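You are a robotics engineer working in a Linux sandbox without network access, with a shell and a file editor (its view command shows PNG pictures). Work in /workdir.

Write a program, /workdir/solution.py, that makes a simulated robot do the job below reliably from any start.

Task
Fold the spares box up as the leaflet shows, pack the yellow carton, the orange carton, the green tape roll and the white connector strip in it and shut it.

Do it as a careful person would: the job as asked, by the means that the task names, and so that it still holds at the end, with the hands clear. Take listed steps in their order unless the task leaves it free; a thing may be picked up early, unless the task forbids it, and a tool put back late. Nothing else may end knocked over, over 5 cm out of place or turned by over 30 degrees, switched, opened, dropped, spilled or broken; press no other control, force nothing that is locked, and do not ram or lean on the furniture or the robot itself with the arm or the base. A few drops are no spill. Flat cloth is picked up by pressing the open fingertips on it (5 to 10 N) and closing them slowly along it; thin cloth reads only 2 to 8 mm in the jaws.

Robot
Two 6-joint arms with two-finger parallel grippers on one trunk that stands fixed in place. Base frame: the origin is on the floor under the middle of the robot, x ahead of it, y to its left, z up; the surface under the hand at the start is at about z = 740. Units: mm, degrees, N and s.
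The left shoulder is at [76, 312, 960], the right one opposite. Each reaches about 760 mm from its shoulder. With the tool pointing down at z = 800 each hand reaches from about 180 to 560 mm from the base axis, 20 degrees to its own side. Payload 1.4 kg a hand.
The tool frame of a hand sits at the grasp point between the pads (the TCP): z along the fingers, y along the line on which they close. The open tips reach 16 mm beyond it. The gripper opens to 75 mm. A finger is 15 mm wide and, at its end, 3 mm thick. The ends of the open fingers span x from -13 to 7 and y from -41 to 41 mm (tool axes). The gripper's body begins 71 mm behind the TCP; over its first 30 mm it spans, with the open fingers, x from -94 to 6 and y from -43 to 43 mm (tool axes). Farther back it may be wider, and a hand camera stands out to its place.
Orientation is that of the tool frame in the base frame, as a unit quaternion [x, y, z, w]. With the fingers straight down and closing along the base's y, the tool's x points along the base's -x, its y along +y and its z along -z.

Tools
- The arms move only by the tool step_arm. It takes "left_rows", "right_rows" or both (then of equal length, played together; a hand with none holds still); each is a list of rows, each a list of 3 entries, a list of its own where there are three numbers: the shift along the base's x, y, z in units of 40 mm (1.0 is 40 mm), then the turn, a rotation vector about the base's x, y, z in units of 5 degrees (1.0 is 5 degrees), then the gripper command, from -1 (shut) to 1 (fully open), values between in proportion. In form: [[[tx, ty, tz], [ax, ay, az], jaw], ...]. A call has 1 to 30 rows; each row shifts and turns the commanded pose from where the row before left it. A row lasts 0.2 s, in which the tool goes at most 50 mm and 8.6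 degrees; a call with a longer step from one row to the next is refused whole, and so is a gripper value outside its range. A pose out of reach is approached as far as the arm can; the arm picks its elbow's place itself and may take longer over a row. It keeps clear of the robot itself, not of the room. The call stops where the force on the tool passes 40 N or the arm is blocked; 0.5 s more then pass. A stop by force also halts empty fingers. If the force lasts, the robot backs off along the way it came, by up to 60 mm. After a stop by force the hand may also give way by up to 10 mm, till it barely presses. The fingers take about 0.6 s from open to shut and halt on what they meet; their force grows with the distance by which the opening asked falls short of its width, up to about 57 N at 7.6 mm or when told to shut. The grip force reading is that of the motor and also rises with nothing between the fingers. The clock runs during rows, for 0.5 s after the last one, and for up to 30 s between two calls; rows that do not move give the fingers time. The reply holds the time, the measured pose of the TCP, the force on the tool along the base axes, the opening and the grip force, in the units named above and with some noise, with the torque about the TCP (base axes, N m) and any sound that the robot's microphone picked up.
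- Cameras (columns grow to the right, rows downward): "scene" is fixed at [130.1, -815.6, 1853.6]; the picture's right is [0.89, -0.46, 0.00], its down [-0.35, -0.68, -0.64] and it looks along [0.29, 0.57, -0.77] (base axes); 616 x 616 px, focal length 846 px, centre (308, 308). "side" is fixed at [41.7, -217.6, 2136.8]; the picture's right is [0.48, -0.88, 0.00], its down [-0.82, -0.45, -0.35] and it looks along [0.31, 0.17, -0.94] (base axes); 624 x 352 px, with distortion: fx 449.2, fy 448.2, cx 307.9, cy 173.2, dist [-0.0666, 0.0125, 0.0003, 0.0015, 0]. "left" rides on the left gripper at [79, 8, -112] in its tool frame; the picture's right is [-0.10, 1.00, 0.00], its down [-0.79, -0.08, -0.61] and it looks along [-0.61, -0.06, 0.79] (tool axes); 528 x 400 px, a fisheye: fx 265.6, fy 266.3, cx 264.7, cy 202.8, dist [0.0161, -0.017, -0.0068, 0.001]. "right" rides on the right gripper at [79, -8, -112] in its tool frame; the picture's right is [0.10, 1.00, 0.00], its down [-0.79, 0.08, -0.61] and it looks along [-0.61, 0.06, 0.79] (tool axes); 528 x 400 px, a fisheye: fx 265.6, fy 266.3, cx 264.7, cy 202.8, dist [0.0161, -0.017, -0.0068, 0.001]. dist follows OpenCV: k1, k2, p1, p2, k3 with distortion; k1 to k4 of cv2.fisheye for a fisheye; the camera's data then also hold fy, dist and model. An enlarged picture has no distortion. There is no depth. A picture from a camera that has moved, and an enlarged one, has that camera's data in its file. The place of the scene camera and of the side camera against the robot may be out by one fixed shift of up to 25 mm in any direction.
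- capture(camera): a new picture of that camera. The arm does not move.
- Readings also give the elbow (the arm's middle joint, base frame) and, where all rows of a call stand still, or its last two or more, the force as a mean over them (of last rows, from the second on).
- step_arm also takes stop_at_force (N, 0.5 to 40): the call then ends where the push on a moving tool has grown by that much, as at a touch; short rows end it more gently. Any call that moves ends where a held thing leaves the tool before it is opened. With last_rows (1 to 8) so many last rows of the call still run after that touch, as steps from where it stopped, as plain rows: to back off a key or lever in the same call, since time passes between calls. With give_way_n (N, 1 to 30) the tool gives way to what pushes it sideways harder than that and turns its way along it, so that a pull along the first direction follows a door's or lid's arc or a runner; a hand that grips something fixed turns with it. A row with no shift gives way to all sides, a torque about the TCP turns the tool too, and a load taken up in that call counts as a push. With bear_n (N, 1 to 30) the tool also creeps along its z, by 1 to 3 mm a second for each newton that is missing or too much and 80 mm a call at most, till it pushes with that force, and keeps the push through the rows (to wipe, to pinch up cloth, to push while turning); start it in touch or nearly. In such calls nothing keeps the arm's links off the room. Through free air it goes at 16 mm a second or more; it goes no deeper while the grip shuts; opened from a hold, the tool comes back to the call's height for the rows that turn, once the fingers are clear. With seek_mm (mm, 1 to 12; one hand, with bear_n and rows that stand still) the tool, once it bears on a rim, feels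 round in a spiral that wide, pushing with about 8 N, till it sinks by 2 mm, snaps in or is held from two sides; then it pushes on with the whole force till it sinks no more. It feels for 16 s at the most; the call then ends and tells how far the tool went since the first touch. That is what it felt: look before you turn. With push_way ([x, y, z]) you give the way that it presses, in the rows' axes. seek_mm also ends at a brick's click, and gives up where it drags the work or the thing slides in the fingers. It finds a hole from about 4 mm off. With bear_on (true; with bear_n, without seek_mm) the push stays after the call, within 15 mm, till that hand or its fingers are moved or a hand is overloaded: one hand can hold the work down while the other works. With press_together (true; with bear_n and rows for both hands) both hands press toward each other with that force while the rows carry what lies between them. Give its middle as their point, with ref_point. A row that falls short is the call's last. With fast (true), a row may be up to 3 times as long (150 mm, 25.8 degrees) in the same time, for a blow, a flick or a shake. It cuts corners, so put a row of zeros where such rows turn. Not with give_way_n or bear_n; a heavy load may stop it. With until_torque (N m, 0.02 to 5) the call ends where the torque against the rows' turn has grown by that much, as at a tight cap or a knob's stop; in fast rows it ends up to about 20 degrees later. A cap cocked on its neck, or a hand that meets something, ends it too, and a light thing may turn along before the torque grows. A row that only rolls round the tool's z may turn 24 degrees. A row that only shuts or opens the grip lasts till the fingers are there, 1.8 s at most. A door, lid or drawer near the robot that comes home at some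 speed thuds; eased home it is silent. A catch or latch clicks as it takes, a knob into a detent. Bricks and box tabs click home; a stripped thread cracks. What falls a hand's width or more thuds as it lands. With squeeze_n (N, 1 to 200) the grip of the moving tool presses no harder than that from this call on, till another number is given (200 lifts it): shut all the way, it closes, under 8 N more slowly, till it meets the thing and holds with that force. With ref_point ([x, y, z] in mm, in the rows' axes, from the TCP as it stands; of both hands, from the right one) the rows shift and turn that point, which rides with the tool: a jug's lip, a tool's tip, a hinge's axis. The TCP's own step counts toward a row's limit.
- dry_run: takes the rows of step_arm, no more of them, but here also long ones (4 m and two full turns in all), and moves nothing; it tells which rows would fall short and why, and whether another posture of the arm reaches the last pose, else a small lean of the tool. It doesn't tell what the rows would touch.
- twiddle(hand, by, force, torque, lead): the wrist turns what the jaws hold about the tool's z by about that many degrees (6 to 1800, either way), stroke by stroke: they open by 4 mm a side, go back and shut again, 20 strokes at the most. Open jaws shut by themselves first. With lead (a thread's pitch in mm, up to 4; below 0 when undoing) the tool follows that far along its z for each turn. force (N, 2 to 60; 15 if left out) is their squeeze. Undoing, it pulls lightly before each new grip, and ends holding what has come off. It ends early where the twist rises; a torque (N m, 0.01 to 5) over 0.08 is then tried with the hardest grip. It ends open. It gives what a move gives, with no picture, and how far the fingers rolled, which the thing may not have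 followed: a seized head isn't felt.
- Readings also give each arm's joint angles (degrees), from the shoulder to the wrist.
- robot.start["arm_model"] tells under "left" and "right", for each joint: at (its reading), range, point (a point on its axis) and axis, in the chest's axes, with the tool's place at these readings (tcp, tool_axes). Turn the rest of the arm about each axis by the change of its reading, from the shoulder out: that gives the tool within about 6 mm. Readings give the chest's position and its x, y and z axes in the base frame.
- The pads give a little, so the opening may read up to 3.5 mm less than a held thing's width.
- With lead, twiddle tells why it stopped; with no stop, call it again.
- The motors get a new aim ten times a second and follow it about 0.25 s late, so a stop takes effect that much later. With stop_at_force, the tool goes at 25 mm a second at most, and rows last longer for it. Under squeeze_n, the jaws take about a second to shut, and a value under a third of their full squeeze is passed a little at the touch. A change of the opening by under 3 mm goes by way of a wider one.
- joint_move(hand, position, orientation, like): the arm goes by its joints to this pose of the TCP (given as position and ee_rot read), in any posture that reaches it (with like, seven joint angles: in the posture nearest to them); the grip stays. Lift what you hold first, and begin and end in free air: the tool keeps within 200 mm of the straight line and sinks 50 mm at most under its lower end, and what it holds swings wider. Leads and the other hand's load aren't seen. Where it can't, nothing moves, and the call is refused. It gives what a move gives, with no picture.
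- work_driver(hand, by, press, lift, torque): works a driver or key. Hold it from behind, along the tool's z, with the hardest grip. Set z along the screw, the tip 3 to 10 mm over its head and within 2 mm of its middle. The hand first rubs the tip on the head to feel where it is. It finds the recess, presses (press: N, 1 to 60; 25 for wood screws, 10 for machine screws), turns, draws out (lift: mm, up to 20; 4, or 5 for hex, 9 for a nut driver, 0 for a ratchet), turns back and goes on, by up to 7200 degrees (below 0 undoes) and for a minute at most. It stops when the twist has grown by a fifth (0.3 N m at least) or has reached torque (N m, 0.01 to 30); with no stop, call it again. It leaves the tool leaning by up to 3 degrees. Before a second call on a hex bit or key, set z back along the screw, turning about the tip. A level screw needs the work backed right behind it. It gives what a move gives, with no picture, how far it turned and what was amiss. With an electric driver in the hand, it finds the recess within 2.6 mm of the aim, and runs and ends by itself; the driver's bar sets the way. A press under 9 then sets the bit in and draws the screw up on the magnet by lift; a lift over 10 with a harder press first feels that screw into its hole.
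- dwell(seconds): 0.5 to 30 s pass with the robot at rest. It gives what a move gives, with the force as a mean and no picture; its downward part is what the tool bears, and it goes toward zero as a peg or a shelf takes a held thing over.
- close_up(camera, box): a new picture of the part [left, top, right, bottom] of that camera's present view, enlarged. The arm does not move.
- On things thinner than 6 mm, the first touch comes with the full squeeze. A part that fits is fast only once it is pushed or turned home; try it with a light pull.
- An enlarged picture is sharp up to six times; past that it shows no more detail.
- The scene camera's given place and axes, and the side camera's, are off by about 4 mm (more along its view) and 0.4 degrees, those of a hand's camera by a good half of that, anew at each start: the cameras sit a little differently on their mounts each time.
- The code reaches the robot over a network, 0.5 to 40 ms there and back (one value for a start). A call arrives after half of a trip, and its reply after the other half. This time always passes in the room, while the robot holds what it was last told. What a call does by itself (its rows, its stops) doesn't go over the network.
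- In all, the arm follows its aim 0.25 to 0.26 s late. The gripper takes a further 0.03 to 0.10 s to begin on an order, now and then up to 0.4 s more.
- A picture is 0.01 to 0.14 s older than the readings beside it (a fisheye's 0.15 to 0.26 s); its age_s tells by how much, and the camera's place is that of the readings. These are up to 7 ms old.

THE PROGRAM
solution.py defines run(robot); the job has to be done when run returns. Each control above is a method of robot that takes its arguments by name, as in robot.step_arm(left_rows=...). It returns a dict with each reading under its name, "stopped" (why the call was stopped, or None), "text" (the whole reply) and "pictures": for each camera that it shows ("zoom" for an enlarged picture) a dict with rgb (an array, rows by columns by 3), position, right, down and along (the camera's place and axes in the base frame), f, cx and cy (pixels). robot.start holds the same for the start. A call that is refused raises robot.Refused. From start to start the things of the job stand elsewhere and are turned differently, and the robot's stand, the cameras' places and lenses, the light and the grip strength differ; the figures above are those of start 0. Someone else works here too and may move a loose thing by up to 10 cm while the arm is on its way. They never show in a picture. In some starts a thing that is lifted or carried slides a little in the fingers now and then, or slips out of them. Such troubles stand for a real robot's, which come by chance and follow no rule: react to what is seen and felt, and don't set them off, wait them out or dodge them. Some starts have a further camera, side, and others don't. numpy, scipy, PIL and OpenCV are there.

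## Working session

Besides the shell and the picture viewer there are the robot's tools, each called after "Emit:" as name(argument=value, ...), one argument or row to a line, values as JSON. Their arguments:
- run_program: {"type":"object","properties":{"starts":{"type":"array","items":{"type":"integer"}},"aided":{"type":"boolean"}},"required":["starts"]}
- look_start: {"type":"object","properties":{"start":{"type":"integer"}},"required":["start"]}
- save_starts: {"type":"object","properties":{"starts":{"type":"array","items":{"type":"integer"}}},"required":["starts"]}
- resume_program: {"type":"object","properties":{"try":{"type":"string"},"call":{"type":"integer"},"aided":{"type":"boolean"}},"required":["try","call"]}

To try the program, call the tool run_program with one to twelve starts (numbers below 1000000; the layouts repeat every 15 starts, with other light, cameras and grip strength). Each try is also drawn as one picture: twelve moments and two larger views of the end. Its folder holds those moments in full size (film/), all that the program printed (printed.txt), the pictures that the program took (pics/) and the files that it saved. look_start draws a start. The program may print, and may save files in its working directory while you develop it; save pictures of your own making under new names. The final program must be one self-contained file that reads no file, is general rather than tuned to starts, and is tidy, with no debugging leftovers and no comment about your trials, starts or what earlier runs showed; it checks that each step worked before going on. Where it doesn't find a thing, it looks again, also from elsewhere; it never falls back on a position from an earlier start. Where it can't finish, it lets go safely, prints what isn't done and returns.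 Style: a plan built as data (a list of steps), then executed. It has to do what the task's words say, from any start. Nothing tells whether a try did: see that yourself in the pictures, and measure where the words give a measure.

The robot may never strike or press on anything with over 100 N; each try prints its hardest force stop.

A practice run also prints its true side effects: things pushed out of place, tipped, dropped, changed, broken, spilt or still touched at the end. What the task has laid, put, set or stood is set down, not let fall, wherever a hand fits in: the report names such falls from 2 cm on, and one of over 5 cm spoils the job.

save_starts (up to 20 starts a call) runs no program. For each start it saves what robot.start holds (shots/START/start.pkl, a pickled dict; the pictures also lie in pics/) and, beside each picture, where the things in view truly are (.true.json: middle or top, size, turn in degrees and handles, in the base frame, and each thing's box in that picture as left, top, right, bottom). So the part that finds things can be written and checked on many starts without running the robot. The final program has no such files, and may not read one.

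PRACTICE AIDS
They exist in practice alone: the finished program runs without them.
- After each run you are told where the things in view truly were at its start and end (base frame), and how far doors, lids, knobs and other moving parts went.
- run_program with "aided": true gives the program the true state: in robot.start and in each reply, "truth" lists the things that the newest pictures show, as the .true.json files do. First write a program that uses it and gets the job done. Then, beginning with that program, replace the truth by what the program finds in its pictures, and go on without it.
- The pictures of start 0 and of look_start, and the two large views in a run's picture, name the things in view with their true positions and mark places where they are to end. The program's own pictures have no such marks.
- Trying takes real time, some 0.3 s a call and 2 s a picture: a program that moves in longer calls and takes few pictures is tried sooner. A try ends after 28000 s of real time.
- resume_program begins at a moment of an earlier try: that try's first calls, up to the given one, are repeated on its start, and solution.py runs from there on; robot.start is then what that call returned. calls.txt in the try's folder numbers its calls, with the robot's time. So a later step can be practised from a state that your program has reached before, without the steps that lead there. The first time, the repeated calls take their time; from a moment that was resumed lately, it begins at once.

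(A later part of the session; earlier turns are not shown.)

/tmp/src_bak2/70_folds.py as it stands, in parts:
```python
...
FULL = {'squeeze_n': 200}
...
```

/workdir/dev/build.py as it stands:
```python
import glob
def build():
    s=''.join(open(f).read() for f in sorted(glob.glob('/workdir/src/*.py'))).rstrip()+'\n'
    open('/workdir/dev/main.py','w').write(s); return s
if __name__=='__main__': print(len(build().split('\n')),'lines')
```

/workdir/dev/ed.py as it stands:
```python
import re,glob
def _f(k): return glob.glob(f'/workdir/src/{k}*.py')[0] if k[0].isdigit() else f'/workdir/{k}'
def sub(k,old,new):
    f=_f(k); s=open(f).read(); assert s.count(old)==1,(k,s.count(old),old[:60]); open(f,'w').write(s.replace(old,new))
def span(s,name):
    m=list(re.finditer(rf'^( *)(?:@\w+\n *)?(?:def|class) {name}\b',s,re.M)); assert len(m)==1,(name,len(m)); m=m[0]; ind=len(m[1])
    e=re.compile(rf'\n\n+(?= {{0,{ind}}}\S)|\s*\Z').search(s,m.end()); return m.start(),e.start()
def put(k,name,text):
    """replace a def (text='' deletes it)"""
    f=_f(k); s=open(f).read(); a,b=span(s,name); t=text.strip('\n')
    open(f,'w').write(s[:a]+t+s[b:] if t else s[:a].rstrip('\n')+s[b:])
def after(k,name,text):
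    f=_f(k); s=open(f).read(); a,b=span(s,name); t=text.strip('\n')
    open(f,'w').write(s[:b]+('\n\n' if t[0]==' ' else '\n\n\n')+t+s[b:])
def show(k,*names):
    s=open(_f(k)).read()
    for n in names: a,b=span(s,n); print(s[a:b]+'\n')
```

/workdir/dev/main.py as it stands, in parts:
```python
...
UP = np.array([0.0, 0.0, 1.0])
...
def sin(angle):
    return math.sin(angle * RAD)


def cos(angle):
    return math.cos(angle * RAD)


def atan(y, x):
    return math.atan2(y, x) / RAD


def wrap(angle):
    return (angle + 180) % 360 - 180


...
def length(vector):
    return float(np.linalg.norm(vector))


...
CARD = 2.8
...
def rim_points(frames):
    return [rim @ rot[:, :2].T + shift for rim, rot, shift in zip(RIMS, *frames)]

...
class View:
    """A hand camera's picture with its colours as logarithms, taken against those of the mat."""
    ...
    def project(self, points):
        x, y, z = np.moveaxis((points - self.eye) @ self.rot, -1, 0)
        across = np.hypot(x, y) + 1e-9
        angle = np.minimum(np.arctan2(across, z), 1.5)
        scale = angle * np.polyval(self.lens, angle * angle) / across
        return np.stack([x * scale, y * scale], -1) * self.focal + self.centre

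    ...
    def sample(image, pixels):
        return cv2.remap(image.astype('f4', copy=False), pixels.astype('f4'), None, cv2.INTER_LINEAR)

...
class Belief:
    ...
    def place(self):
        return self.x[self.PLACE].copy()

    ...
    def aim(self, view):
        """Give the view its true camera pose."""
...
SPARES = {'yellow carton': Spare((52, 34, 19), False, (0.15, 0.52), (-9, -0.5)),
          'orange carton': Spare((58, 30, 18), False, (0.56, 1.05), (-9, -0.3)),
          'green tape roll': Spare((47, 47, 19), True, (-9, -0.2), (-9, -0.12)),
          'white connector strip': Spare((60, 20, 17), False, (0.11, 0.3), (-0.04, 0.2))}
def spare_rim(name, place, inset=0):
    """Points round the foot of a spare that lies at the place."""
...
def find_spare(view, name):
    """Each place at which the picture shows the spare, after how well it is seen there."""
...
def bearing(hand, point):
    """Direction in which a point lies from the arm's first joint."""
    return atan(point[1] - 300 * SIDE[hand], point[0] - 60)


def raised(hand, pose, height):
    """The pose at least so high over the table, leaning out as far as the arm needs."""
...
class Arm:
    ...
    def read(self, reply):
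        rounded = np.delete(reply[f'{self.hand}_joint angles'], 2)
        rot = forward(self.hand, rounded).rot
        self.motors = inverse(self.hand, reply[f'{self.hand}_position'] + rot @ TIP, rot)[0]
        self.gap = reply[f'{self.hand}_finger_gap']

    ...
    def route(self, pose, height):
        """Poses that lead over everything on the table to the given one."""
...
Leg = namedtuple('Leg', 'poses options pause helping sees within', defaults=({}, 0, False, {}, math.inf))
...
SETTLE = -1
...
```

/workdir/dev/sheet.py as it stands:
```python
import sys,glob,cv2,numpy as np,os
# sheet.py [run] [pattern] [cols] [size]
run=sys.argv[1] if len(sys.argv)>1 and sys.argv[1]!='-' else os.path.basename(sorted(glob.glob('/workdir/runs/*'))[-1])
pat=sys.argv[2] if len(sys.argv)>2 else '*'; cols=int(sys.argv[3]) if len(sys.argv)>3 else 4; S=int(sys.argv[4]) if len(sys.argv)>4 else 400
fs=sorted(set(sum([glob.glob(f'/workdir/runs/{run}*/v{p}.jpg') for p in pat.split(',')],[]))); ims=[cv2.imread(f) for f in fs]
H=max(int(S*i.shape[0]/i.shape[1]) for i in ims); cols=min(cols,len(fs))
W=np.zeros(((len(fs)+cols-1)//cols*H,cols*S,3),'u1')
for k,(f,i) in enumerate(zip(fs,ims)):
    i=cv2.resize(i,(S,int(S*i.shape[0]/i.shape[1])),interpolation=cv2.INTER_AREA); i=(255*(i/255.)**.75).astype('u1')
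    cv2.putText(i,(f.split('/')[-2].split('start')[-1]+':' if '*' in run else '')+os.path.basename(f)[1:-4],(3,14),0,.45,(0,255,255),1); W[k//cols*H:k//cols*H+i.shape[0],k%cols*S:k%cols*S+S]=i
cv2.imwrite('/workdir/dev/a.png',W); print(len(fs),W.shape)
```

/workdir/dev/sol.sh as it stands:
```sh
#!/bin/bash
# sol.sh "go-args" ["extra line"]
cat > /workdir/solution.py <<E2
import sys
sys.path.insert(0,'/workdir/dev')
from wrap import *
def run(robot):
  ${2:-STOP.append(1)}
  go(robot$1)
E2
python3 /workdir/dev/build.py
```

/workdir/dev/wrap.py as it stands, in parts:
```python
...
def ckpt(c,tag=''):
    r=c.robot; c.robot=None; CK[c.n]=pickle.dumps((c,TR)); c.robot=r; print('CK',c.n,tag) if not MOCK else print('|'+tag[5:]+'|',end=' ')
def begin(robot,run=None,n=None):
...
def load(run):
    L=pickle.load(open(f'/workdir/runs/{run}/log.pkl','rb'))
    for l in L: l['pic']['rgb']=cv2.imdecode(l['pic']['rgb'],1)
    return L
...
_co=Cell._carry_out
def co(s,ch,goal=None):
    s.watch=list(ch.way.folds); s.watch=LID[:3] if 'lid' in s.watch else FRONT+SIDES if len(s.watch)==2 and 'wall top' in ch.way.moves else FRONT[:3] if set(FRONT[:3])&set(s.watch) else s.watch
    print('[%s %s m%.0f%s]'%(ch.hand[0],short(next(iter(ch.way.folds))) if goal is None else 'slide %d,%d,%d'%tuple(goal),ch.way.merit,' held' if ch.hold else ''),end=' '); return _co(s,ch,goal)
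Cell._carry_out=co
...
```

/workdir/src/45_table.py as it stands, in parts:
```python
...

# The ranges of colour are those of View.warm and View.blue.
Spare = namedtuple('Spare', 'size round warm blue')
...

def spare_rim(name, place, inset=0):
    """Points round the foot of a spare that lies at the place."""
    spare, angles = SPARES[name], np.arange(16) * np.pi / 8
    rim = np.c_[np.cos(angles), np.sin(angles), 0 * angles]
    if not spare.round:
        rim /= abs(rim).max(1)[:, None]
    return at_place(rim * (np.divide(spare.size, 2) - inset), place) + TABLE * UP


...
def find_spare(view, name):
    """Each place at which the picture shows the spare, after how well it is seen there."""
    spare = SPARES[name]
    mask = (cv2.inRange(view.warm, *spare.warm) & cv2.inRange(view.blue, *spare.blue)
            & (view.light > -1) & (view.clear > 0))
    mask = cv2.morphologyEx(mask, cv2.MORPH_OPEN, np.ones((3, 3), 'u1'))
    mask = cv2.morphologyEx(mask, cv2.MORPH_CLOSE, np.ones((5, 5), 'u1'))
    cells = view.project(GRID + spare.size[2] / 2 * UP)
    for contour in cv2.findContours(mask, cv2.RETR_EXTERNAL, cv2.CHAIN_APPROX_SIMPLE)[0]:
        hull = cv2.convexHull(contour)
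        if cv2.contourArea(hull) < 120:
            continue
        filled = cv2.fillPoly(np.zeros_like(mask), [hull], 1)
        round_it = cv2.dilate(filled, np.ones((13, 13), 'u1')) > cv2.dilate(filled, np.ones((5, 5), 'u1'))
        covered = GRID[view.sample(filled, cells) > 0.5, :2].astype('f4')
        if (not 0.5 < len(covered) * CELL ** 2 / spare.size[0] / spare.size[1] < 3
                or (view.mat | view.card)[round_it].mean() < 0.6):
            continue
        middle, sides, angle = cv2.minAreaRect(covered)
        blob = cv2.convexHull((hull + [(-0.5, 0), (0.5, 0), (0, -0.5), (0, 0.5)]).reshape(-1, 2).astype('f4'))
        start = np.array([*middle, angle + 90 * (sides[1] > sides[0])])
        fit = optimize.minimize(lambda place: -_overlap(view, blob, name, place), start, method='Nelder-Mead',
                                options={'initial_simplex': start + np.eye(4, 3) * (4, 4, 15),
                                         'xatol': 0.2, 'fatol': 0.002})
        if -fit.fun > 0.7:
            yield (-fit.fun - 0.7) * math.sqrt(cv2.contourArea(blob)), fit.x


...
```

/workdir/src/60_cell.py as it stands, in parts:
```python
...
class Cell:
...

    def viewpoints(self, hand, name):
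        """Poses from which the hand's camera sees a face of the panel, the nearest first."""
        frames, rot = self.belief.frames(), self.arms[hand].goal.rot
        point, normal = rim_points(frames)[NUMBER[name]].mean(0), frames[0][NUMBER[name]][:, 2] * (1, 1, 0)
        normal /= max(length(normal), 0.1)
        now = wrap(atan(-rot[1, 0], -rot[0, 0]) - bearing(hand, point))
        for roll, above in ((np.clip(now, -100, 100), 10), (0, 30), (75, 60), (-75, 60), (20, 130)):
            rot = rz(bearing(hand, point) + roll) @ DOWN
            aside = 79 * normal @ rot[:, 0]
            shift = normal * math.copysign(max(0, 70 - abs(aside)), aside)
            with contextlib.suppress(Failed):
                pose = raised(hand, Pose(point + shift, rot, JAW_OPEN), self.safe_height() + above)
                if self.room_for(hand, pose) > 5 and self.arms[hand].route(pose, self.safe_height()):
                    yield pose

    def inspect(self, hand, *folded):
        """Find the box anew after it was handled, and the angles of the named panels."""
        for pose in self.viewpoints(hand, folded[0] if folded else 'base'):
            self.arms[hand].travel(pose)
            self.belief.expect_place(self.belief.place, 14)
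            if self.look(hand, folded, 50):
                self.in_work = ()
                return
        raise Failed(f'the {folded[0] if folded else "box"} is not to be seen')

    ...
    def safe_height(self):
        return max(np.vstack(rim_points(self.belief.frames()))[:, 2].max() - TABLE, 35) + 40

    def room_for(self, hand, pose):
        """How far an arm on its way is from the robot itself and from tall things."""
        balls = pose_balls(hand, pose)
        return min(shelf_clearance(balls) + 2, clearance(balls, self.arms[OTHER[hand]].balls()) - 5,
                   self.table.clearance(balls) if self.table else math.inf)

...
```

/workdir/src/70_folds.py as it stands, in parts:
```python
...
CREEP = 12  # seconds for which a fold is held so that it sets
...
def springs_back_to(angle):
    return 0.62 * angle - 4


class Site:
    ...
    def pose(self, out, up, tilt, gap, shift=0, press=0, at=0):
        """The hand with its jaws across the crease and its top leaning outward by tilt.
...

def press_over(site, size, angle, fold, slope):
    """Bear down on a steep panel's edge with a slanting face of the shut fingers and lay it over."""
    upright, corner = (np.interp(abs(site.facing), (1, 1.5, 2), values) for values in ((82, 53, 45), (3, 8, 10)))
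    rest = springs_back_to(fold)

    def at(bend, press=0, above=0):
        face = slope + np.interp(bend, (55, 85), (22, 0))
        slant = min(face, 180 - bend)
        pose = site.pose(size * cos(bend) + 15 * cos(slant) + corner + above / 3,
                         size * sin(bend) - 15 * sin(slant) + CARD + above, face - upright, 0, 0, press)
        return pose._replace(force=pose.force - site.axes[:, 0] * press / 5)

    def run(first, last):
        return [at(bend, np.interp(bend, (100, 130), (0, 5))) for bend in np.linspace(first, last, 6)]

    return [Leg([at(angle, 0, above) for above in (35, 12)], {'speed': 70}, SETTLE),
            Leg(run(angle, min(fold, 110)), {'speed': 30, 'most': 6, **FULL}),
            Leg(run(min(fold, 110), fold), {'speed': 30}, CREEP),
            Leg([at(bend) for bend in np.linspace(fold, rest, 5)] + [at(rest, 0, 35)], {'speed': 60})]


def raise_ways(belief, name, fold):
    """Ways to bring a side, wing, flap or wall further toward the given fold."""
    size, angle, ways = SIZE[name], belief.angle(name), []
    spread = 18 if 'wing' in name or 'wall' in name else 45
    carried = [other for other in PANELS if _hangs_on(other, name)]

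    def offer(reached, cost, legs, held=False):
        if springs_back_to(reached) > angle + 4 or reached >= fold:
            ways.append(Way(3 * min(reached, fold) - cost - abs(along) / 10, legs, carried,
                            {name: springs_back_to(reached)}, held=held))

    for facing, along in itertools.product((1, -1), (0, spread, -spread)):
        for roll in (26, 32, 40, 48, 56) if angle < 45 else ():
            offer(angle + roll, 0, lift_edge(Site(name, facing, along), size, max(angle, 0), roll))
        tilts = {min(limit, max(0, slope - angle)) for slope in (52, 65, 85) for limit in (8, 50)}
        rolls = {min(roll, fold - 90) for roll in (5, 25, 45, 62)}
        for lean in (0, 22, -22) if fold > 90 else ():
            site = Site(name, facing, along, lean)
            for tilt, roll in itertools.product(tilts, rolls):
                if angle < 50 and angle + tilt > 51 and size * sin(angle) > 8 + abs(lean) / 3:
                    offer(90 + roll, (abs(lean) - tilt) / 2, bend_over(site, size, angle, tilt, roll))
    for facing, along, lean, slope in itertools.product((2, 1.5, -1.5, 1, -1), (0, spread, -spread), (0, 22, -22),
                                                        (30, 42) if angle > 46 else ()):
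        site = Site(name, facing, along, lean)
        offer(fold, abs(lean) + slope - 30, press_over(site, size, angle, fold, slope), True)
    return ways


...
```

Emit:
resume_program(
  try="101_start0",
  call=390,
  aided=true,
)

```text
start 0: the program ran to its end; ended at 1326 s after 182 calls; force stops 3, the hardest at 40 N; side effects: sb box lid is still touched; sb box right dust is still touched; picture: runs/104_start0/film.png
truly, at the start (base frame, mm): spares box middle [489.0, -187.0, 741.0], turned 19.0 degrees; yellow carton middle [335.0, 202.0, 749.0], turned -115.0 degrees; spares box inside top [488.0, -185.0, 743.0], turned 19.0 degrees; orange carton middle [475.0, 176.0, 749.0], turned -90.0 degrees; green tape roll middle [645.0, 43.0, 749.0], turned 128.0 degrees; white connector strip middle [571.0, 167.0, 748.0], turned -160.0 degrees; ring burr middle [355.0, 540.0, 752.0], turned -90.0 degrees; spares box left back ear middle [350.0, -124.0, 741.0], turned to 0.0 degrees (shut 90.0, open 0.0); brass thumb nut middle [355.0, 465.0, 747.0], turned -90.0 degrees; spares box left lid wing middle [325.0, -22.0, 741.0], turned to 0.0 degrees (shut 90.0, open 0.0); coffee grinder middle [495.0, 465.0, 808.0], turned -90.0 degrees; spares box left side middle [384.0, -223.0, 741.0], turned to 0.0 degrees (shut 90.0, open 0.0); rusty burr middle [355.0, 375.0, 755.0], turned -90.0 degrees; spares box back wall middle [454.0, -87.0, 741.0], turned to -0.0 degrees (shut 90.0, open 0.0); spares box lid middle [421.0, 8.0, 741.0], turned to 0.0 degrees (shut 90.0, open 0.0); hopper lid middle [470.0, 625.0, 754.0], turned -90.0 degrees
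truly, at the end (base frame, mm): spares box middle [505.0, -276.0, 742.0], turned 39.0 degrees; yellow carton middle [335.0, 202.0, 749.0], turned -115.0 degrees; spares box inside top [504.0, -275.0, 743.0], turned 39.0 degrees; orange carton middle [475.0, 176.0, 749.0], turned -90.0 degrees; green tape roll middle [645.0, 43.0, 749.0], turned 128.0 degrees; white connector strip middle [571.0, 167.0, 748.0], turned -160.0 degrees; spares box lid flap middle [316.0, -40.0, 742.0], turned to 0.6 degrees (shut 90.0, open 0.0); spares box right lid wing middle [439.0, -61.0, 760.0], turned to 87.7 degrees (shut 90.0, open 0.0); spares box lid middle [376.0, -115.0, 741.0], turned to -0.0 degrees (shut 90.0, open 0.0); spares box left lid wing middle [304.0, -169.0, 758.0], turned to 65.6 degrees (shut 90.0, open 0.0); spares box left back ear middle [407.0, -250.0, 766.0], turned to 82.4 degrees (shut 90.0, open 0.0); spares box back wall middle [439.0, -193.0, 742.0], turned to -0.0 degrees (shut 90.0, open 0.0); spares box right back ear middle [500.0, -174.0, 766.0], turned to 80.5 degrees (shut 90.0, open 0.0); spares box left side middle [437.0, -330.0, 766.0], turned to 89.2 degrees (shut 90.0, open 0.0); spares box right side middle [573.0, -222.0, 766.0], turned to 89.2 degrees (shut 90.0, open 0.0); spares box wall top middle [554.0, -337.0, 790.0], turned to 90.1 degrees (shut 90.0, open 0.0)
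truly, parts that move: spares box left back ear turns from 90 (shut) to 0 (open) degrees: 0 at the start, 0 to 82.7 on the way, 82.4 at the end; spares box left lid wing turns from 90 (shut) to 0 (open) degrees: 0 at the start, 0 to 114.4 on the way, 65.6 at the end; spares box left side turns from 90 (shut) to 0 (open) degrees: 0 at the start, 0 to 89.5 on the way, 89.2 at the end; spares box back wall turns from 90 (shut) to 0 (open) degrees: -0 at the start, -0.9 to 0.1 on the way, -0 at the end; spares box lid turns from 90 (shut) to 0 (open) degrees: 0 at the start, -0.1 to 0.7 on the way, -0 at the end; spares box lid flap turns from 90 (shut) to 0 (open) degrees: 0.5 at the start, 0.4 to 0.6 on the way, 0.6 at the end; spares box wall top turns from 90 (shut) to 0 (open) degrees: 90.4 at the start, 90.1 to 90.4 on the way, 90.1 at the end; spares box front wall turns from 90 (shut) to 0 (open) degrees: 89.4 at the start, 89.4 to 89.4 on the way, 89.4 at the end
[l rlw m168]    !! 396 row 3 (left): force 40 N  
408   l g43/0N(-4,-4,3) rlw0 | g36/13N(-9,-3,1) rlw62 | g55/0N(-1,-2,-1) rlw32
410 seen 395,-182,17 /394,-180,16 t0 rlw=30/32 [136.5 156. ]
[l rlw m405] 418   l g3/24N(-5,1,-2) rlw66 | g3/24N(-5,4,-5) rlw136 | g39/0N(0,1,-2) rlw81
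420 seen 393,-186,16 /396,-182,17 t0 rlw=78/81 [163. 235.]
[l rlw m480 held] 439   l g0/44N(-1,1,1)F-2,-1,-2 rlw113 | g0/43N(6,0,2) rlw151 | g0/43N(-2,2,-6) rlw90
441 seen 394,-184,16 /399,-182,17 t0 rlw=92/90 [147.  175.5]
[r slide 494,-274,40 m20] 450   r g44/0N(-3,1,-2) | g2/57N(-3,0,-2) | g44/0N(0,0,0)
452 seen 496,-268,42 /499,-270,41 t0 l=0/0 [108. 193.]
[r llw m118]    !! 459 row 9 (right): force 40 N  
      lag r 1,4,0,-3,5,1 mm 1,-13,-22 q 18,25,133,21,88,64 g66/66
   !! 460 row 6 (right): force 40 N  
      lag r -1,1,3,-4,2,-2 mm -5,-14,-12 q 18,25,133,21,88,64 g60/56
468   r g43/0N(-2,3,0) llw1 | g37/13N(6,2,-1) llw44 | g54/0N(-2,0,-2) llw22
470 seen 500,-268,40 /503,-270,40 t0 llw=21/22 [194.  215.5]
[r llw m181] 484   r g41/0N(-2,1,1) llw23 | g33/9N(7,1,-1) llw68 | g54/0N(-2,2,-2) llw38
486 seen 503,-268,39 /506,-269,39 t0 llw=37/38 [128.2 157.7]
[r llw m351] 497   r g2/30N(7,-1,2) llw71 | g2/30N(2,-1,-4) llw114 | g40/0N(1,0,0) llw67
499 seen 500,-268,39 /503,-270,40 t0 llw=63/67 [204.8 243.9]
[r llw m478 held] 519   r g0/39N(-9,1,6)F2,0,-1 llw83 | g0/39N(-51,1,23) llw56 | g0/39N(-2,-1,-3) llw67
521 seen 501,-273,39 /505,-276,39 t0 llw=65/67 [215.5 338. ]
[r llw m480 held] 536   r g0/41N(-8,0,6)F2,0,-1 llw84 | g0/41N(-48,0,24) llw60 | g0/42N(-2,-1,-2) llw67
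538 seen 501,-274,38 /505,-276,39 t0 llw=63/67 [224.4 343.1]
[r llw m478 held] 553   r g0/43N(-10,0,5)F2,0,-1 llw78 | g0/44N(-52,0,21) llw49 | g0/44N(-2,-1,-2) llw66
555 seen 501,-275,38 /505,-276,39 t0 llw=64/66 [220.9 340.3]
[r llw m478 held] 570   r g0/44N(-10,0,6)F2,0,-1 llw78 | g0/44N(-51,0,21) llw50 | g0/44N(-2,-1,-3) llw66
572 seen 501,-274,38 /505,-276,39 t0 llw=63/66 [227.  341.1]

FAILED at 572 the left lid wing does not stay folded
```

```bash
cd /workdir/dev; python3 - <<'EOF'
from ed import *
import re
s=open('/workdir/src/70_folds.py').read()
a=s.index('def press_over'); b=s.index('def raise_ways')
s=s[:a]+'''def press_over(site, size, angle, fold, slope):
    """Lay a steep panel over with a face of the shut fingers that flattens to the slope on the way."""
    upright, corner = (np.interp(abs(site.facing), (1, 1.5, 2), values) for values in ((82, 53, 45), (3, 8, 10)))
    rest = springs_back_to(fold)

    def at(bend, above=0):
        face = np.interp(bend, (105, 140), (60, slope))
        slant = min(face, 180 - bend)
        return site.pose(size * cos(bend) + 15 * cos(slant) + corner + above / 3,
                         size * sin(bend) - 15 * sin(slant) + CARD + above, face - upright, 0)

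    def pushing(bend):
        return at(bend)._replace(force=-site.axes[:, 0] * np.interp(bend, (angle, 100, 140), (0, 2.5, 1))
                                 - UP * np.interp(bend, (110, 135), (0, 5)))

    return [Leg([at(angle, above) for above in (35, 12)], {'speed': 70}, SETTLE),
            Leg([pushing(bend) for bend in np.linspace(angle, fold, 12)], {'speed': 30, **FULL}, CREEP),
            Leg([at(bend) for bend in np.linspace(fold, rest, 5)] + [at(rest, 35)], {'speed': 60})]


'''+s[b:]
open('/workdir/src/70_folds.py','w').write(s)
sub('dev/wrap.py',"""end=' '); return _co(s,ch,goal)""","""end=' '); r=_co(s,ch,goal); MOCK or ckpt(s,None); return r""")
sub('dev/wrap.py',"""print('CK',c.n,tag) if not MOCK else print('|'+tag[5:]+'|',end=' ')""","""tag is None or (print('CK',c.n,tag) if not MOCK else print('|'+tag[5:]+'|',end=' '))""")
EOF
ls -la ../runs/101*/ck.pkl; ./sol.sh ",'101',390,verb={7:[1],8:[1]},last=9"; df -h /workdir | tail -1
```

```text
-rw-r--r-- 1 agent agent 28117238 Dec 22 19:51 ../runs/101_start0/ck.pkl
1928 lines
/dev/vda        252G  4.0G   78G   5% /
```

Emit:
resume_program(
  try="101_start0",
  call=390,
  aided=true,
)

```text
start 0: the program ran to its end; ended at 1725 s after 344 calls; force stops 0; side effects: none; picture: runs/105_start0/film.png
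truly, at the start (base frame, mm): spares box middle [489.0, -187.0, 741.0], turned 19.0 degrees; yellow carton middle [335.0, 202.0, 749.0], turned -115.0 degrees; spares box inside top [488.0, -185.0, 743.0], turned 19.0 degrees; orange carton middle [475.0, 176.0, 749.0], turned -90.0 degrees; green tape roll middle [645.0, 43.0, 749.0], turned 128.0 degrees; white connector strip middle [571.0, 167.0, 748.0], turned -160.0 degrees; ring burr middle [355.0, 540.0, 752.0], turned -90.0 degrees; spares box left back ear middle [350.0, -124.0, 741.0], turned to 0.0 degrees (shut 90.0, open 0.0); brass thumb nut middle [355.0, 465.0, 747.0], turned -90.0 degrees; spares box left lid wing middle [325.0, -22.0, 741.0], turned to 0.0 degrees (shut 90.0, open 0.0); coffee grinder middle [495.0, 465.0, 808.0], turned -90.0 degrees; spares box left side middle [384.0, -223.0, 741.0], turned to 0.0 degrees (shut 90.0, open 0.0); rusty burr middle [355.0, 375.0, 755.0], turned -90.0 degrees; spares box back wall middle [454.0, -87.0, 741.0], turned to -0.0 degrees (shut 90.0, open 0.0); spares box lid middle [421.0, 8.0, 741.0], turned to 0.0 degrees (shut 90.0, open 0.0); hopper lid middle [470.0, 625.0, 754.0], turned -90.0 degrees
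truly, at the end (base frame, mm): spares box middle [513.0, -269.0, 741.0], turned 39.0 degrees; yellow carton middle [497.0, -319.0, 752.0], turned -140.0 degrees; spares box inside top [512.0, -267.0, 743.0], turned 39.0 degrees; orange carton middle [560.0, -274.0, 752.0], turned -140.0 degrees; green tape roll middle [517.0, -205.0, 752.0], turned -113.0 degrees; white connector strip middle [452.0, -263.0, 751.0], turned 40.0 degrees; spares box left side middle [446.0, -324.0, 766.0], turned to 89.2 degrees (shut 90.0, open 0.0); spares box left back ear middle [415.0, -244.0, 766.0], turned to 82.3 degrees (shut 90.0, open 0.0); rusty burr middle [355.0, 375.0, 755.0], turned -90.0 degrees; new burr middle [400.0, 305.0, 755.0], turned -90.0 degrees; spares box wall top middle [563.0, -329.0, 790.0], turned to 90.1 degrees (shut 90.0, open 0.0); brass thumb nut middle [355.0, 465.0, 747.0], turned -90.0 degrees; spares box inner wall middle [561.0, -326.0, 766.0], turned to 89.0 degrees (shut 90.0, open 0.0); spares box back wall middle [446.0, -187.0, 741.0], turned to 0.0 degrees (shut 90.0, open 0.0); spares box front wall middle [565.0, -332.0, 766.0], turned to 89.4 degrees (shut 90.0, open 0.0); spares box right back ear middle [507.0, -167.0, 766.0], turned to 80.4 degrees (shut 90.0, open 0.0)
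truly, parts that move: spares box left back ear turns from 90 (shut) to 0 (open) degrees: 0 at the start, 0 to 82.7 on the way, 82.3 at the end; spares box left lid wing turns from 90 (shut) to 0 (open) degrees: 0 at the start, 0 to 140.3 on the way, 83.5 at the end; spares box left side turns from 90 (shut) to 0 (open) degrees: 0 at the start, 0 to 89.5 on the way, 89.2 at the end; spares box back wall turns from 90 (shut) to 0 (open) degrees: -0 at the start, -0.3 to 0.7 on the way, 0 at the end; spares box lid turns from 90 (shut) to 0 (open) degrees: 0 at the start, -0.3 to 0.9 on the way, -0 at the end; spares box lid flap turns from 90 (shut) to 0 (open) degrees: 0.5 at the start, 0.4 to 103.8 on the way, 60.7 at the end; spares box wall top turns from 90 (shut) to 0 (open) degrees: 90.4 at the start, 90.1 to 90.4 on the way, 90.1 at the end; spares box front wall turns from 90 (shut) to 0 (open) degrees: 89.4 at the start, 89.4 to 89.4 on the way, 89.4 at the end
-1) llw43 | g54/0N(0,0,1) llw22
460 seen 503,-268,40 /507,-270,40 t0 llw=20/22 [198. 234.]
[r llw m181] 474   r g41/0N(-1,-1,1) llw26 | g32/11N(7,-1,-1) llw72 | g54/0N(-1,-2,2) llw40
476 seen 506,-268,39 /509,-269,39 t0 llw=39/40 [195.5 234.5]
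[r llw m351] 486   r g3/22N(7,0,3) llw72 T3 | g3/22N(3,0,-4) llw114 | g40/0N(3,-1,3) llw67
488 seen 502,-271,38 /505,-273,38 t0 llw=63/67 [205.7 245.1]
[r llw m468 held] 501   r g0/42N(-16,1,2) llw140 | g0/43N(0,0,1) llw84
503 seen 501,-274,38 /505,-277,38 t0 llw=87/84 [174.7 236.2]
CK 503 step 7
[r lf m164] 522   r g43/5N(1,3,3) lf5 | g36/13N(0,-4,1) lf65 | g53/0N(3,0,3) lf34
524 seen 504,-276,38 /507,-278,38 t0 lf=18/34 [204.8 305.9]
[l lf m336] 535   l g2/57N(-1,-1,-2) lf37 | g2/57N(-2,-2,-3) lf104 | g40/0N(-2,0,-3) lf61
537 seen 506,-274,40 /511,-270,40 t0 lf=59/61 [259.6 336.1]
CK 537 step 8
[r pick orang t0 l12 s0] 540 False gap 75.0 0,0,0 / 475,176,-90 z749 t0 [r pick yello t0 l34 s0] 551 True gap 33.3 337,215,65 / 326,184,-115 z772 t0 -> box -42,-30,0 558 495,-317,40 / 495,-320,-140 z752 t0
[l pick white t0 l30 s0] 570 True gap 19.2 563,172,19 / 547,163,-161 z773 t1 -> table 315,35,240 577 315,35,240 / 316,32,59 z748 t0
[r pick white t0 l0 s0] 589 True gap 19.6 315,39,59 / 314,30,59 z781 t1 -> box -42,44,0 597 448,-260,40 / 450,-264,41 z751 t0
[l pick orang t0 l15 s0] 604 False gap 75.0 0,0,0 / 475,176,-90 z749 t0 [l pick orang t0 l15 s0] 608 False gap 75.0 0,0,0 / 475,176,-90 z749 t0 [l pick orang t0 l15 s0] 612 False gap 75.0 0,0,0 / 475,176,-90 z749 t0 [l pick orang t0 l15 s0] 616 False gap 75.0 0,0,0 / 475,176,-90 z749 t0 [l pick orang t0 l15 s0] 620 False gap 75.0 0,0,0 / 475,176,-90 z749 t0 [l pick orang t0 l15 s0] 624 False gap 75.0 0,0,0 / 475,176,-90 z749 t0    NOFIT 630 [0. 0.]
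   NOFIT 636 [0. 0.]
   NOFIT 639 [ 42. 145.]
[l pick orang t180 l0 s0] 648 True gap 29.4 470,177,90 / 473,177,-91 z784 t1 -> table 315,35,30 655 315,35,30 / 319,37,-151 z749 t0
[r pick orang t0 l12 s0] 664 False gap 74.4 345,63,29 / 360,70,-151 z749 t0 [r pick orang t0 l12 s0] 666 False gap 74.4 370,85,28 / 365,74,-151 z749 t0 [r pick orang t0 l12 s0] 673 True gap 29.1 368,82,30 / 350,67,-151 z782 t2 -> box 42,-30,0 681 561,-264,40 / 559,-275,-140 z752 t0
[l pick green t270 l40 s0] 692 True gap 46.5 638,50,184 / 621,56,119 z764 t1 -> table 315,35,0 699 315,35,0 / 327,26,59 z749 t0
[r pick green t270 l0 s0] 711 True gap 47.4 324,35,88 / 327,28,59 z784 t0 -> box 42,44,330 720 512,-206,371 / 517,-205,-113 z752 t0
CK 734 step 9
```

```bash
cd /workdir/dev; python3 - <<'EOF'
from wrap import *
L={l['n']:l for l in load('105_start0')}; print(list(L))
ims=[]
for n in (524,540,604,718,722):
    n=min(L,key=lambda k:abs(k-n)); l=L[n]; im=l['pic']['rgb'][...,::-1].copy()
    if n==524: im=cv2.imread('/workdir/runs/105_start0/v0524_r.jpg')
    cv2.putText(im,str(n),(3,14),0,.5,(0,255,255)); ims.append(im)
l=L[604]; v=View(l['pic'],l['hand'],l['motors'],l['way']); sp=SPARES['orange carton']
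ims.append(np.dstack([cv2.inRange(v.warm,*sp.warm)&cv2.inRange(v.blue,*sp.blue),v.mat.astype('u1')*120,(v.light<-1).astype('u1')*160]))
cv2.imwrite('a.png',np.vstack([np.hstack(ims[:3]),np.hstack(ims[3:])]))
EOF
```

```text
[395, 409, 411, 420, 425, 434, 439, 444, 446, 460, 462, 476, 478, 488, 495, 503, 510, 524, 528, 537, 540, 542, 544, 553, 560, 563, 579, 582, 591, 599, 601, 604, 606, 608, 610, 612, 614, 616, 618, 620, 622, 624, 627, 630, 632, 636, 639, 641, 657, 659, 661, 664, 666, 668, 675, 683, 686, 701, 704, 714, 722, 725, 728, 730, 734]
```

View /workdir/dev/a.png

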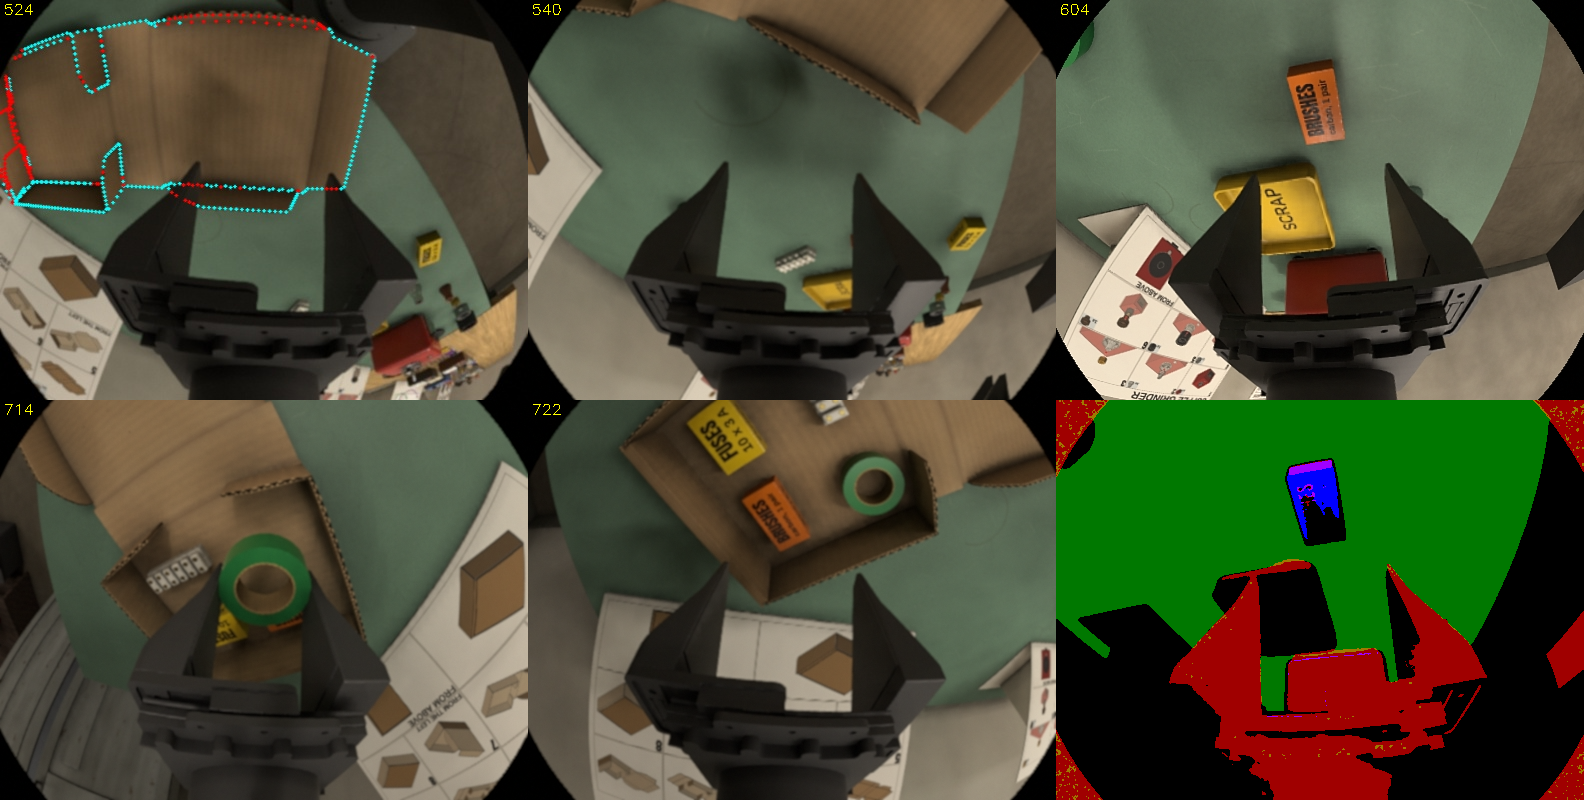

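```bash
cd /workdir/dev; cat > sp.py <<'EOF'
# sp.py runs... : spare finder against the truth; odd crops in a.png
import sys,glob; sys.path.insert(0,'/workdir/dev')
import build; build.build()
from wrap import *
crops=[]; N=[0,0,0]; E=[]
def crop(l,q,t):
    im=cv2.copyMakeBorder(l['pic']['rgb'][...,::-1],60,60,60,60,0); x,y=np.clip(q,0,(527,399)).astype(int); c=im[y:y+120,x:x+120].copy(); cv2.putText(c,t,(1,10),0,.36,(0,255,255)); crops.append(c)
for pat in sys.argv[1:]:
  for run in sorted(glob.glob(f'/workdir/runs/{pat}*')):
    run=os.path.basename(run); L=load(run); ck=pickle.load(open(f'/workdir/runs/{run}/ck.pkl','rb')); B0=pickle.loads(ck[min(ck)])[0].belief if ck else None; del ck
    for l in L:
        B=pickle.loads(l['belief']); B=B0 if not B.place.any() else B
        if B is None or not l['truth']: continue
        v=View(l['pic'],l['hand'],l['motors'],l['way']); B.aim(v)
        for n in SPARES:
            t=l['truth'].get(n); hit=False
            for q,p in find_spare(v,n):
                if q<=3: continue
                if t and length(p[:2]-t['centre'][:2])<35: hit=True; N[0]+=1; E.append(p[:2]-t['centre'][:2])
                else: N[1]+=1; crop(l,v.project(np.array([*p[:2],750])),'F%s %s:%d q%d'%(n[0],run[:3],l['n'],q))
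            if t and not hit:
                r=v.project(spare_rim(n,[*t['centre'][:2],t['yaw']])+(t['centre'][2]-740)*UP)
                if t['centre'][2]<756 and v.sample(v.clear,r[None]).min()>.9 and length(v.eye-t['centre'])<330: N[2]+=1; crop(l,r.mean(0),'m%s %s:%d'%(n[0],run[:3],l['n']))
print('hits,false,missed',N,np.std(E,0))
crops=sorted(crops,key=lambda c:0)[:60]; crops+=[crops[0]*0]*(-len(crops)%12)
cv2.imwrite('/workdir/dev/a.png',np.vstack([np.hstack(crops[i:i+12]) for i in range(0,len(crops),12)]))
EOF
python3 sp.py 084 096 105
```

```text
hits,false,missed [177, 7, 13] [ 9.  10.7]
```

View /workdir/dev/a.png

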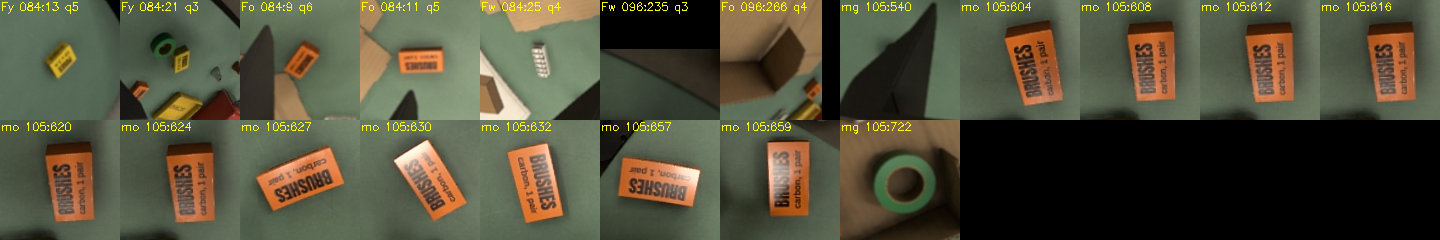

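```bash
cd /workdir/dev; python3 - <<'EOF'
from wrap import *
np.set_printoptions(precision=2)
L={l['n']:l for l in load('105_start0')}
def st(n,x0,y0,x1,y1):
    l=L[n]; v=View(l['pic'],l['hand'],l['motors'],l['way']); print(n,[np.percentile(a[y0:y1,x0:x1],[10,50,90]) for a in (v.warm,v.blue,v.light)])
st(722,368,75,374,90); st(722,335,55,355,58); st(722,295,5,315,18); st(714,160,160,200,178); st(714,225,170,232,190); st(722,190,20,215,60); st(722,235,100,265,130); st(722,290,150,350,165)
EOF
```

```text
722 [array([-0.24, -0.22, -0.17]), array([-0.19, -0.17, -0.14]), array([-0.08, -0.04,  0.  ])]
722 [array([-0.1 , -0.05,  0.04]), array([-0.43, -0.29, -0.17]), array([-0.6 , -0.33,  0.01])]
722 [array([0.23, 0.25, 0.28]), array([-0.05,  0.08,  0.12]), array([-0.23,  0.4 ,  0.58])]
714 [array([0.24, 0.26, 0.3 ]), array([0.  , 0.07, 0.1 ]), array([-0.26,  0.  ,  0.28])]
714 [array([-0.91, -0.86, -0.82]), array([-0.52, -0.5 , -0.49]), array([-0.25, -0.16, -0.1 ])]
722 [array([0.38, 0.39, 0.44]), array([-1.85, -1.55, -1.04]), array([-0.61,  0.07,  0.29])]
722 [array([0.74, 0.85, 0.9 ]), array([-1.12, -0.76, -0.37]), array([-0.85, -0.41, -0.21])]
722 [array([0.38, 0.46, 0.48]), array([-0.31, -0.29, -0.15]), array([-0.85, -0.7 , -0.35])]
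```

```bash
cd /workdir/dev; python3 - <<'EOF'
from ed import *
s=open('/workdir/src/45_table.py').read()
a=s.index('# The ranges of colour'); b=s.index('def spare_rim')
s=s[:a]+'''# The colour tests take the tones of a View; glare makes a colour lighter and paler.
Spare = namedtuple('Spare', 'size round coloured')
SPARES = {
    'yellow carton': Spare((52, 34, 19), False, lambda warm, blue, light:
                           (abs(warm - 0.33) < 0.19) & (blue - 0.5 * light.clip(0) < -0.5)),
    'orange carton': Spare((58, 30, 18), False, lambda warm, blue, light:
                           (abs(warm + 0.55 * light.clip(-0.1) - 0.92) < 0.26) & (blue - 0.5 * light < 0)),
    'green tape roll': Spare((47, 47, 19), True, lambda warm, blue, light:
                             (warm < 0.05) & (blue < -0.05) & (warm + blue - 0.3 * light.clip(0) < -0.27)),
    'white connector strip': Spare((60, 20, 17), False, lambda warm, blue, light:
                                   (abs(warm - 0.21) < 0.1) & (abs(blue - 0.08) < 0.12) & (light > -0.45))}


'''+s[b:]
open('/workdir/src/45_table.py','w').write(s)
sub('45',"""    mask = (cv2.inRange(view.warm, *spare.warm) & cv2.inRange(view.blue, *spare.blue)
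            & (view.light > -1) & (view.clear > 0))
    mask = cv2.morphologyEx(mask, cv2.MORPH_OPEN""","""    mask = spare.coloured(view.warm, view.blue, view.light) & (view.light > -1) & (view.clear > 0)
    mask = cv2.morphologyEx(mask.astype('u1'), cv2.MORPH_OPEN""")
s=open('/workdir/src/60_cell.py').read()
a=s.index('    def viewpoints'); b=s.index('    def inspect')
s=s[:a]+'''    def viewpoints(self, hand, name):
        """Poses from which the hand's camera sees the panel, the nearest with a slanting view first."""
        frames, rot = self.belief.frames(), self.arms[hand].goal.rot
        point, normal = rim_points(frames)[NUMBER[name]].mean(0), frames[0][NUMBER[name]][:, 2]
        level = normal * (1, 1, 0) / max(length(normal[:2]), 0.1)
        now, poses = wrap(atan(-rot[1, 0], -rot[0, 0]) - bearing(hand, point)), []
        for side, (roll, above) in itertools.product(
                (level, -level), ((np.clip(now, -100, 100), 10), (0, 30), (80, 40), (-80, 40), (20, 130))):
            rot = rz(bearing(hand, point) + roll) @ DOWN
            aside, facing = 79 * side @ rot[:, 0], abs(normal @ (0.3 * side + 0.95 * UP))
            if aside > -30:
                poses.append((facing * math.sqrt(1 - facing ** 2) - (abs(roll - now) + above) / 1500,
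                              Pose(point + side * max(0, 70 - aside), rot, JAW_OPEN), above))
        for _, pose, above in sorted(poses, key=lambda entry: -entry[0])[:6]:
            with contextlib.suppress(Failed):
                pose = raised(hand, pose, self.safe_height() + above)
                if self.room_for(hand, pose) > 5 and self.arms[hand].route(pose, self.safe_height()):
                    yield pose

'''+s[b:]
open('/workdir/src/60_cell.py','w').write(s)
EOF
python3 sp.py 084 085 096 105;  ./sol.sh ",'105',734,verb={10:[1],11:[130,'scene']}"
```

```text
hits,false,missed [212, 7, 5] [8.1 9.7]
1936 lines
```

Emit:
resume_program(
  try="105_start0",
  call=734,
  aided=true,
)

```text
start 0: the program ran to its end; ended at 2000 s after 117 calls; force stops 0; side effects: none; picture: runs/106_start0/film.png
truly, at the start (base frame, mm): spares box middle [489.0, -187.0, 741.0], turned 19.0 degrees; yellow carton middle [335.0, 202.0, 749.0], turned -115.0 degrees; spares box inside top [488.0, -185.0, 743.0], turned 19.0 degrees; orange carton middle [475.0, 176.0, 749.0], turned -90.0 degrees; green tape roll middle [645.0, 43.0, 749.0], turned 128.0 degrees; white connector strip middle [571.0, 167.0, 748.0], turned -160.0 degrees; ring burr middle [355.0, 540.0, 752.0], turned -90.0 degrees; spares box left back ear middle [350.0, -124.0, 741.0], turned to 0.0 degrees (shut 90.0, open 0.0); brass thumb nut middle [355.0, 465.0, 747.0], turned -90.0 degrees; spares box left lid wing middle [325.0, -22.0, 741.0], turned to 0.0 degrees (shut 90.0, open 0.0); coffee grinder middle [495.0, 465.0, 808.0], turned -90.0 degrees; spares box left side middle [384.0, -223.0, 741.0], turned to 0.0 degrees (shut 90.0, open 0.0); rusty burr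 middle [355.0, 375.0, 755.0], turned -90.0 degrees; spares box back wall middle [454.0, -87.0, 741.0], turned to -0.0 degrees (shut 90.0, open 0.0); spares box lid middle [421.0, 8.0, 741.0], turned to 0.0 degrees (shut 90.0, open 0.0); hopper lid middle [470.0, 625.0, 754.0], turned -90.0 degrees
truly, at the end (base frame, mm): spares box middle [439.0, -278.0, 741.0], turned 8.0 degrees; yellow carton middle [397.0, -340.0, 752.0], turned -172.0 degrees; spares box inside top [439.0, -276.0, 743.0], turned 8.0 degrees; orange carton middle [471.0, -331.0, 752.0], turned -172.0 degrees; green tape roll middle [484.0, -289.0, 752.0], turned -151.0 degrees; white connector strip middle [400.0, -312.0, 751.0], turned 8.0 degrees; spares box wall top middle [450.0, -356.0, 790.0], turned to 90.1 degrees (shut 90.0, open 0.0); spares box inner wall middle [450.0, -352.0, 766.0], turned to 89.0 degrees (shut 90.0, open 0.0); spares box front wall middle [451.0, -359.0, 766.0], turned to 89.4 degrees (shut 90.0, open 0.0); spares box left front ear middle [393.0, -364.0, 766.0], turned to 89.6 degrees (shut 90.0, open 0.0); spares box right side middle [525.0, -266.0, 766.0], turned to 89.3 degrees (shut 90.0, open 0.0); spares box left side middle [353.0, -290.0, 766.0], turned to 89.3 degrees (shut 90.0, open 0.0); spares box right back ear middle [487.0, -190.0, 766.0], turned to 85.5 degrees (shut 90.0, open 0.0); spares box left back ear middle [369.0, -207.0, 766.0], turned to 85.5 degrees (shut 90.0, open 0.0); spares box back wall middle [425.0, -179.0, 758.0], turned to 41.8 degrees (shut 90.0, open 0.0); spares box lid flap middle [410.0, -70.0, 908.0], turned to 60.1 degrees (shut 90.0, open 0.0)
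truly, parts that move: spares box left back ear turns from 90 (shut) to 0 (open) degrees: 0 at the start, 0 to 109.6 on the way, 85.5 at the end; spares box left lid wing turns from 90 (shut) to 0 (open) degrees: 0 at the start, 0 to 140.3 on the way, 82.9 at the end; spares box left side turns from 90 (shut) to 0 (open) degrees: 0 at the start, 0 to 89.5 on the way, 89.3 at the end; spares box back wall turns from 90 (shut) to 0 (open) degrees: -0 at the start, -0.3 to 91.3 on the way, 41.8 at the end; spares box lid turns from 90 (shut) to 0 (open) degrees: 0 at the start, -0.3 to 20.5 on the way, 7.6 at the end; spares box lid flap turns from 90 (shut) to 0 (open) degrees: 0.5 at the start, 0.4 to 103.8 on the way, 60.1 at the end; spares box wall top turns from 90 (shut) to 0 (open) degrees: 90.4 at the start, 90.1 to 90.4 on the way, 90.1 at the end; spares box front wall turns from 90 (shut) to 0 (open) degrees: 89.4 at the start, 89.3 to 90.5 on the way, 89.4 at the end
[r slide 430,-147,7 m20] 739   r g44/0N(-3,2,1) | g2/57N(-2,2,1) | g44/0N(1,0,4)
741 seen 430,-148,8 /432,-152,7 t0 l=0/0 [115.5 190.5]
[l l m45] 767   l g2/57N(-3,0,0) bw0 l-0 lf61 | g2/57N(-2,2,-2) l0 lf61 | g2/57N(-1,4,3)F-1,0,3 l6 lf61 | g2/57N(-1,1,7)F0,0,-1 l20 lf61 | g30/0N(0,1,-1) bw18 l7 lf61 | g34/0N(-5,3,-4) l6 lf61
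770 seen 425,-146,7 /428,-148,7 t0 bw=17/18 l=9/6 lf=61/61 [230.  318.5]
CK 770 step 10
[l l m27]    NOFIT 808 [ 26.5 154.8]
833   l g0/43N(-7,-1,-2) l6 lf61 | g0/41N(-4,0,0) l6 lf61 | g0/42N(-3,4,-2) bw43 l15 | g0/41N(0,-2,6)F0,-3,1 bw90 l9 T4 | g50/0N(-1,4,11)F0,-5,0 bw91 l8 T13 | g74/2N(2,-3,35)F1,-5,-4 bw91 l8 T27 | g74/2N(3,-4,37) bw91 l8 T27 | g40/0N(-4,4,-2) bw56 l8 lf60 | g40/0N(-4,0,-3)F0,0,-1 bw56 l8 | g52/0N(-6,7,-12) bw44 l8 | g22/0N(-3,4,0) bw44 l8 | g22/0N(-8,3,-14) bw44 l8 | g52/0N(0,1,-4) bw44 l8 lf60 | g22/0N(-4,2,-2) bw44 l8 lf60
   NOFIT 836 [  7.5 123.5]
836 seen 436,-275,9 /439,-278,8 t0 bw=86/73 l=-7/13 lf=69/60 [ 84.2 112.7]
[l l m27]    NOFIT 841 [26.5 83.9]
843 seen 439,-269,9 /439,-278,8 t0 bw=86/42 l=-7/? lf=69/60 [ 80.5 160. ]
[l l m27]    NOFIT 849 [22.  73.9]
851 seen 442,-270,9 /439,-278,8 t0 bw=86/42 l=-7/? lf=69/60 [ 83.5 167. ]

FAILED at 851 there is no place for the box from which the step can be done
```

View /workdir/dev/a.png

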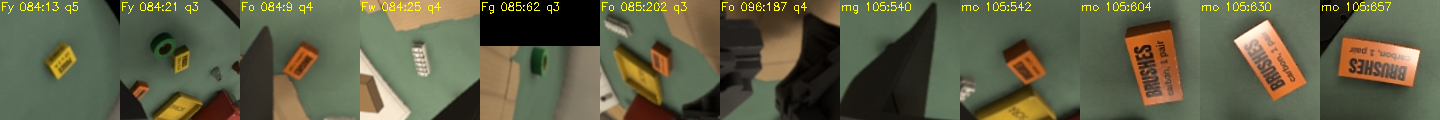

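```bash
cd /workdir/dev; ls ../runs/106*/ | grep _s | tr '\n' ' '; python3 sheet.py 106 '078*_s*,079*_s*,080[0-5]*_s*' 3 520
```

```text
v0779_ssc.jpg v0782_ssc.jpg v0784_ssc.jpg v0786_ssc.jpg v0794_ssc.jpg v0798_ssc.jpg v0803_ssc.jpg v0805_ssc.jpg v0809_ssc.jpg v0814_ssc.jpg v0822_ssc.jpg v0824_ssc.jpg v0826_ssc.jpg v0829_ssc.jpg v0831_ssc.jpg v0833_ssc.jpg 7 (1560, 1560, 3)
```

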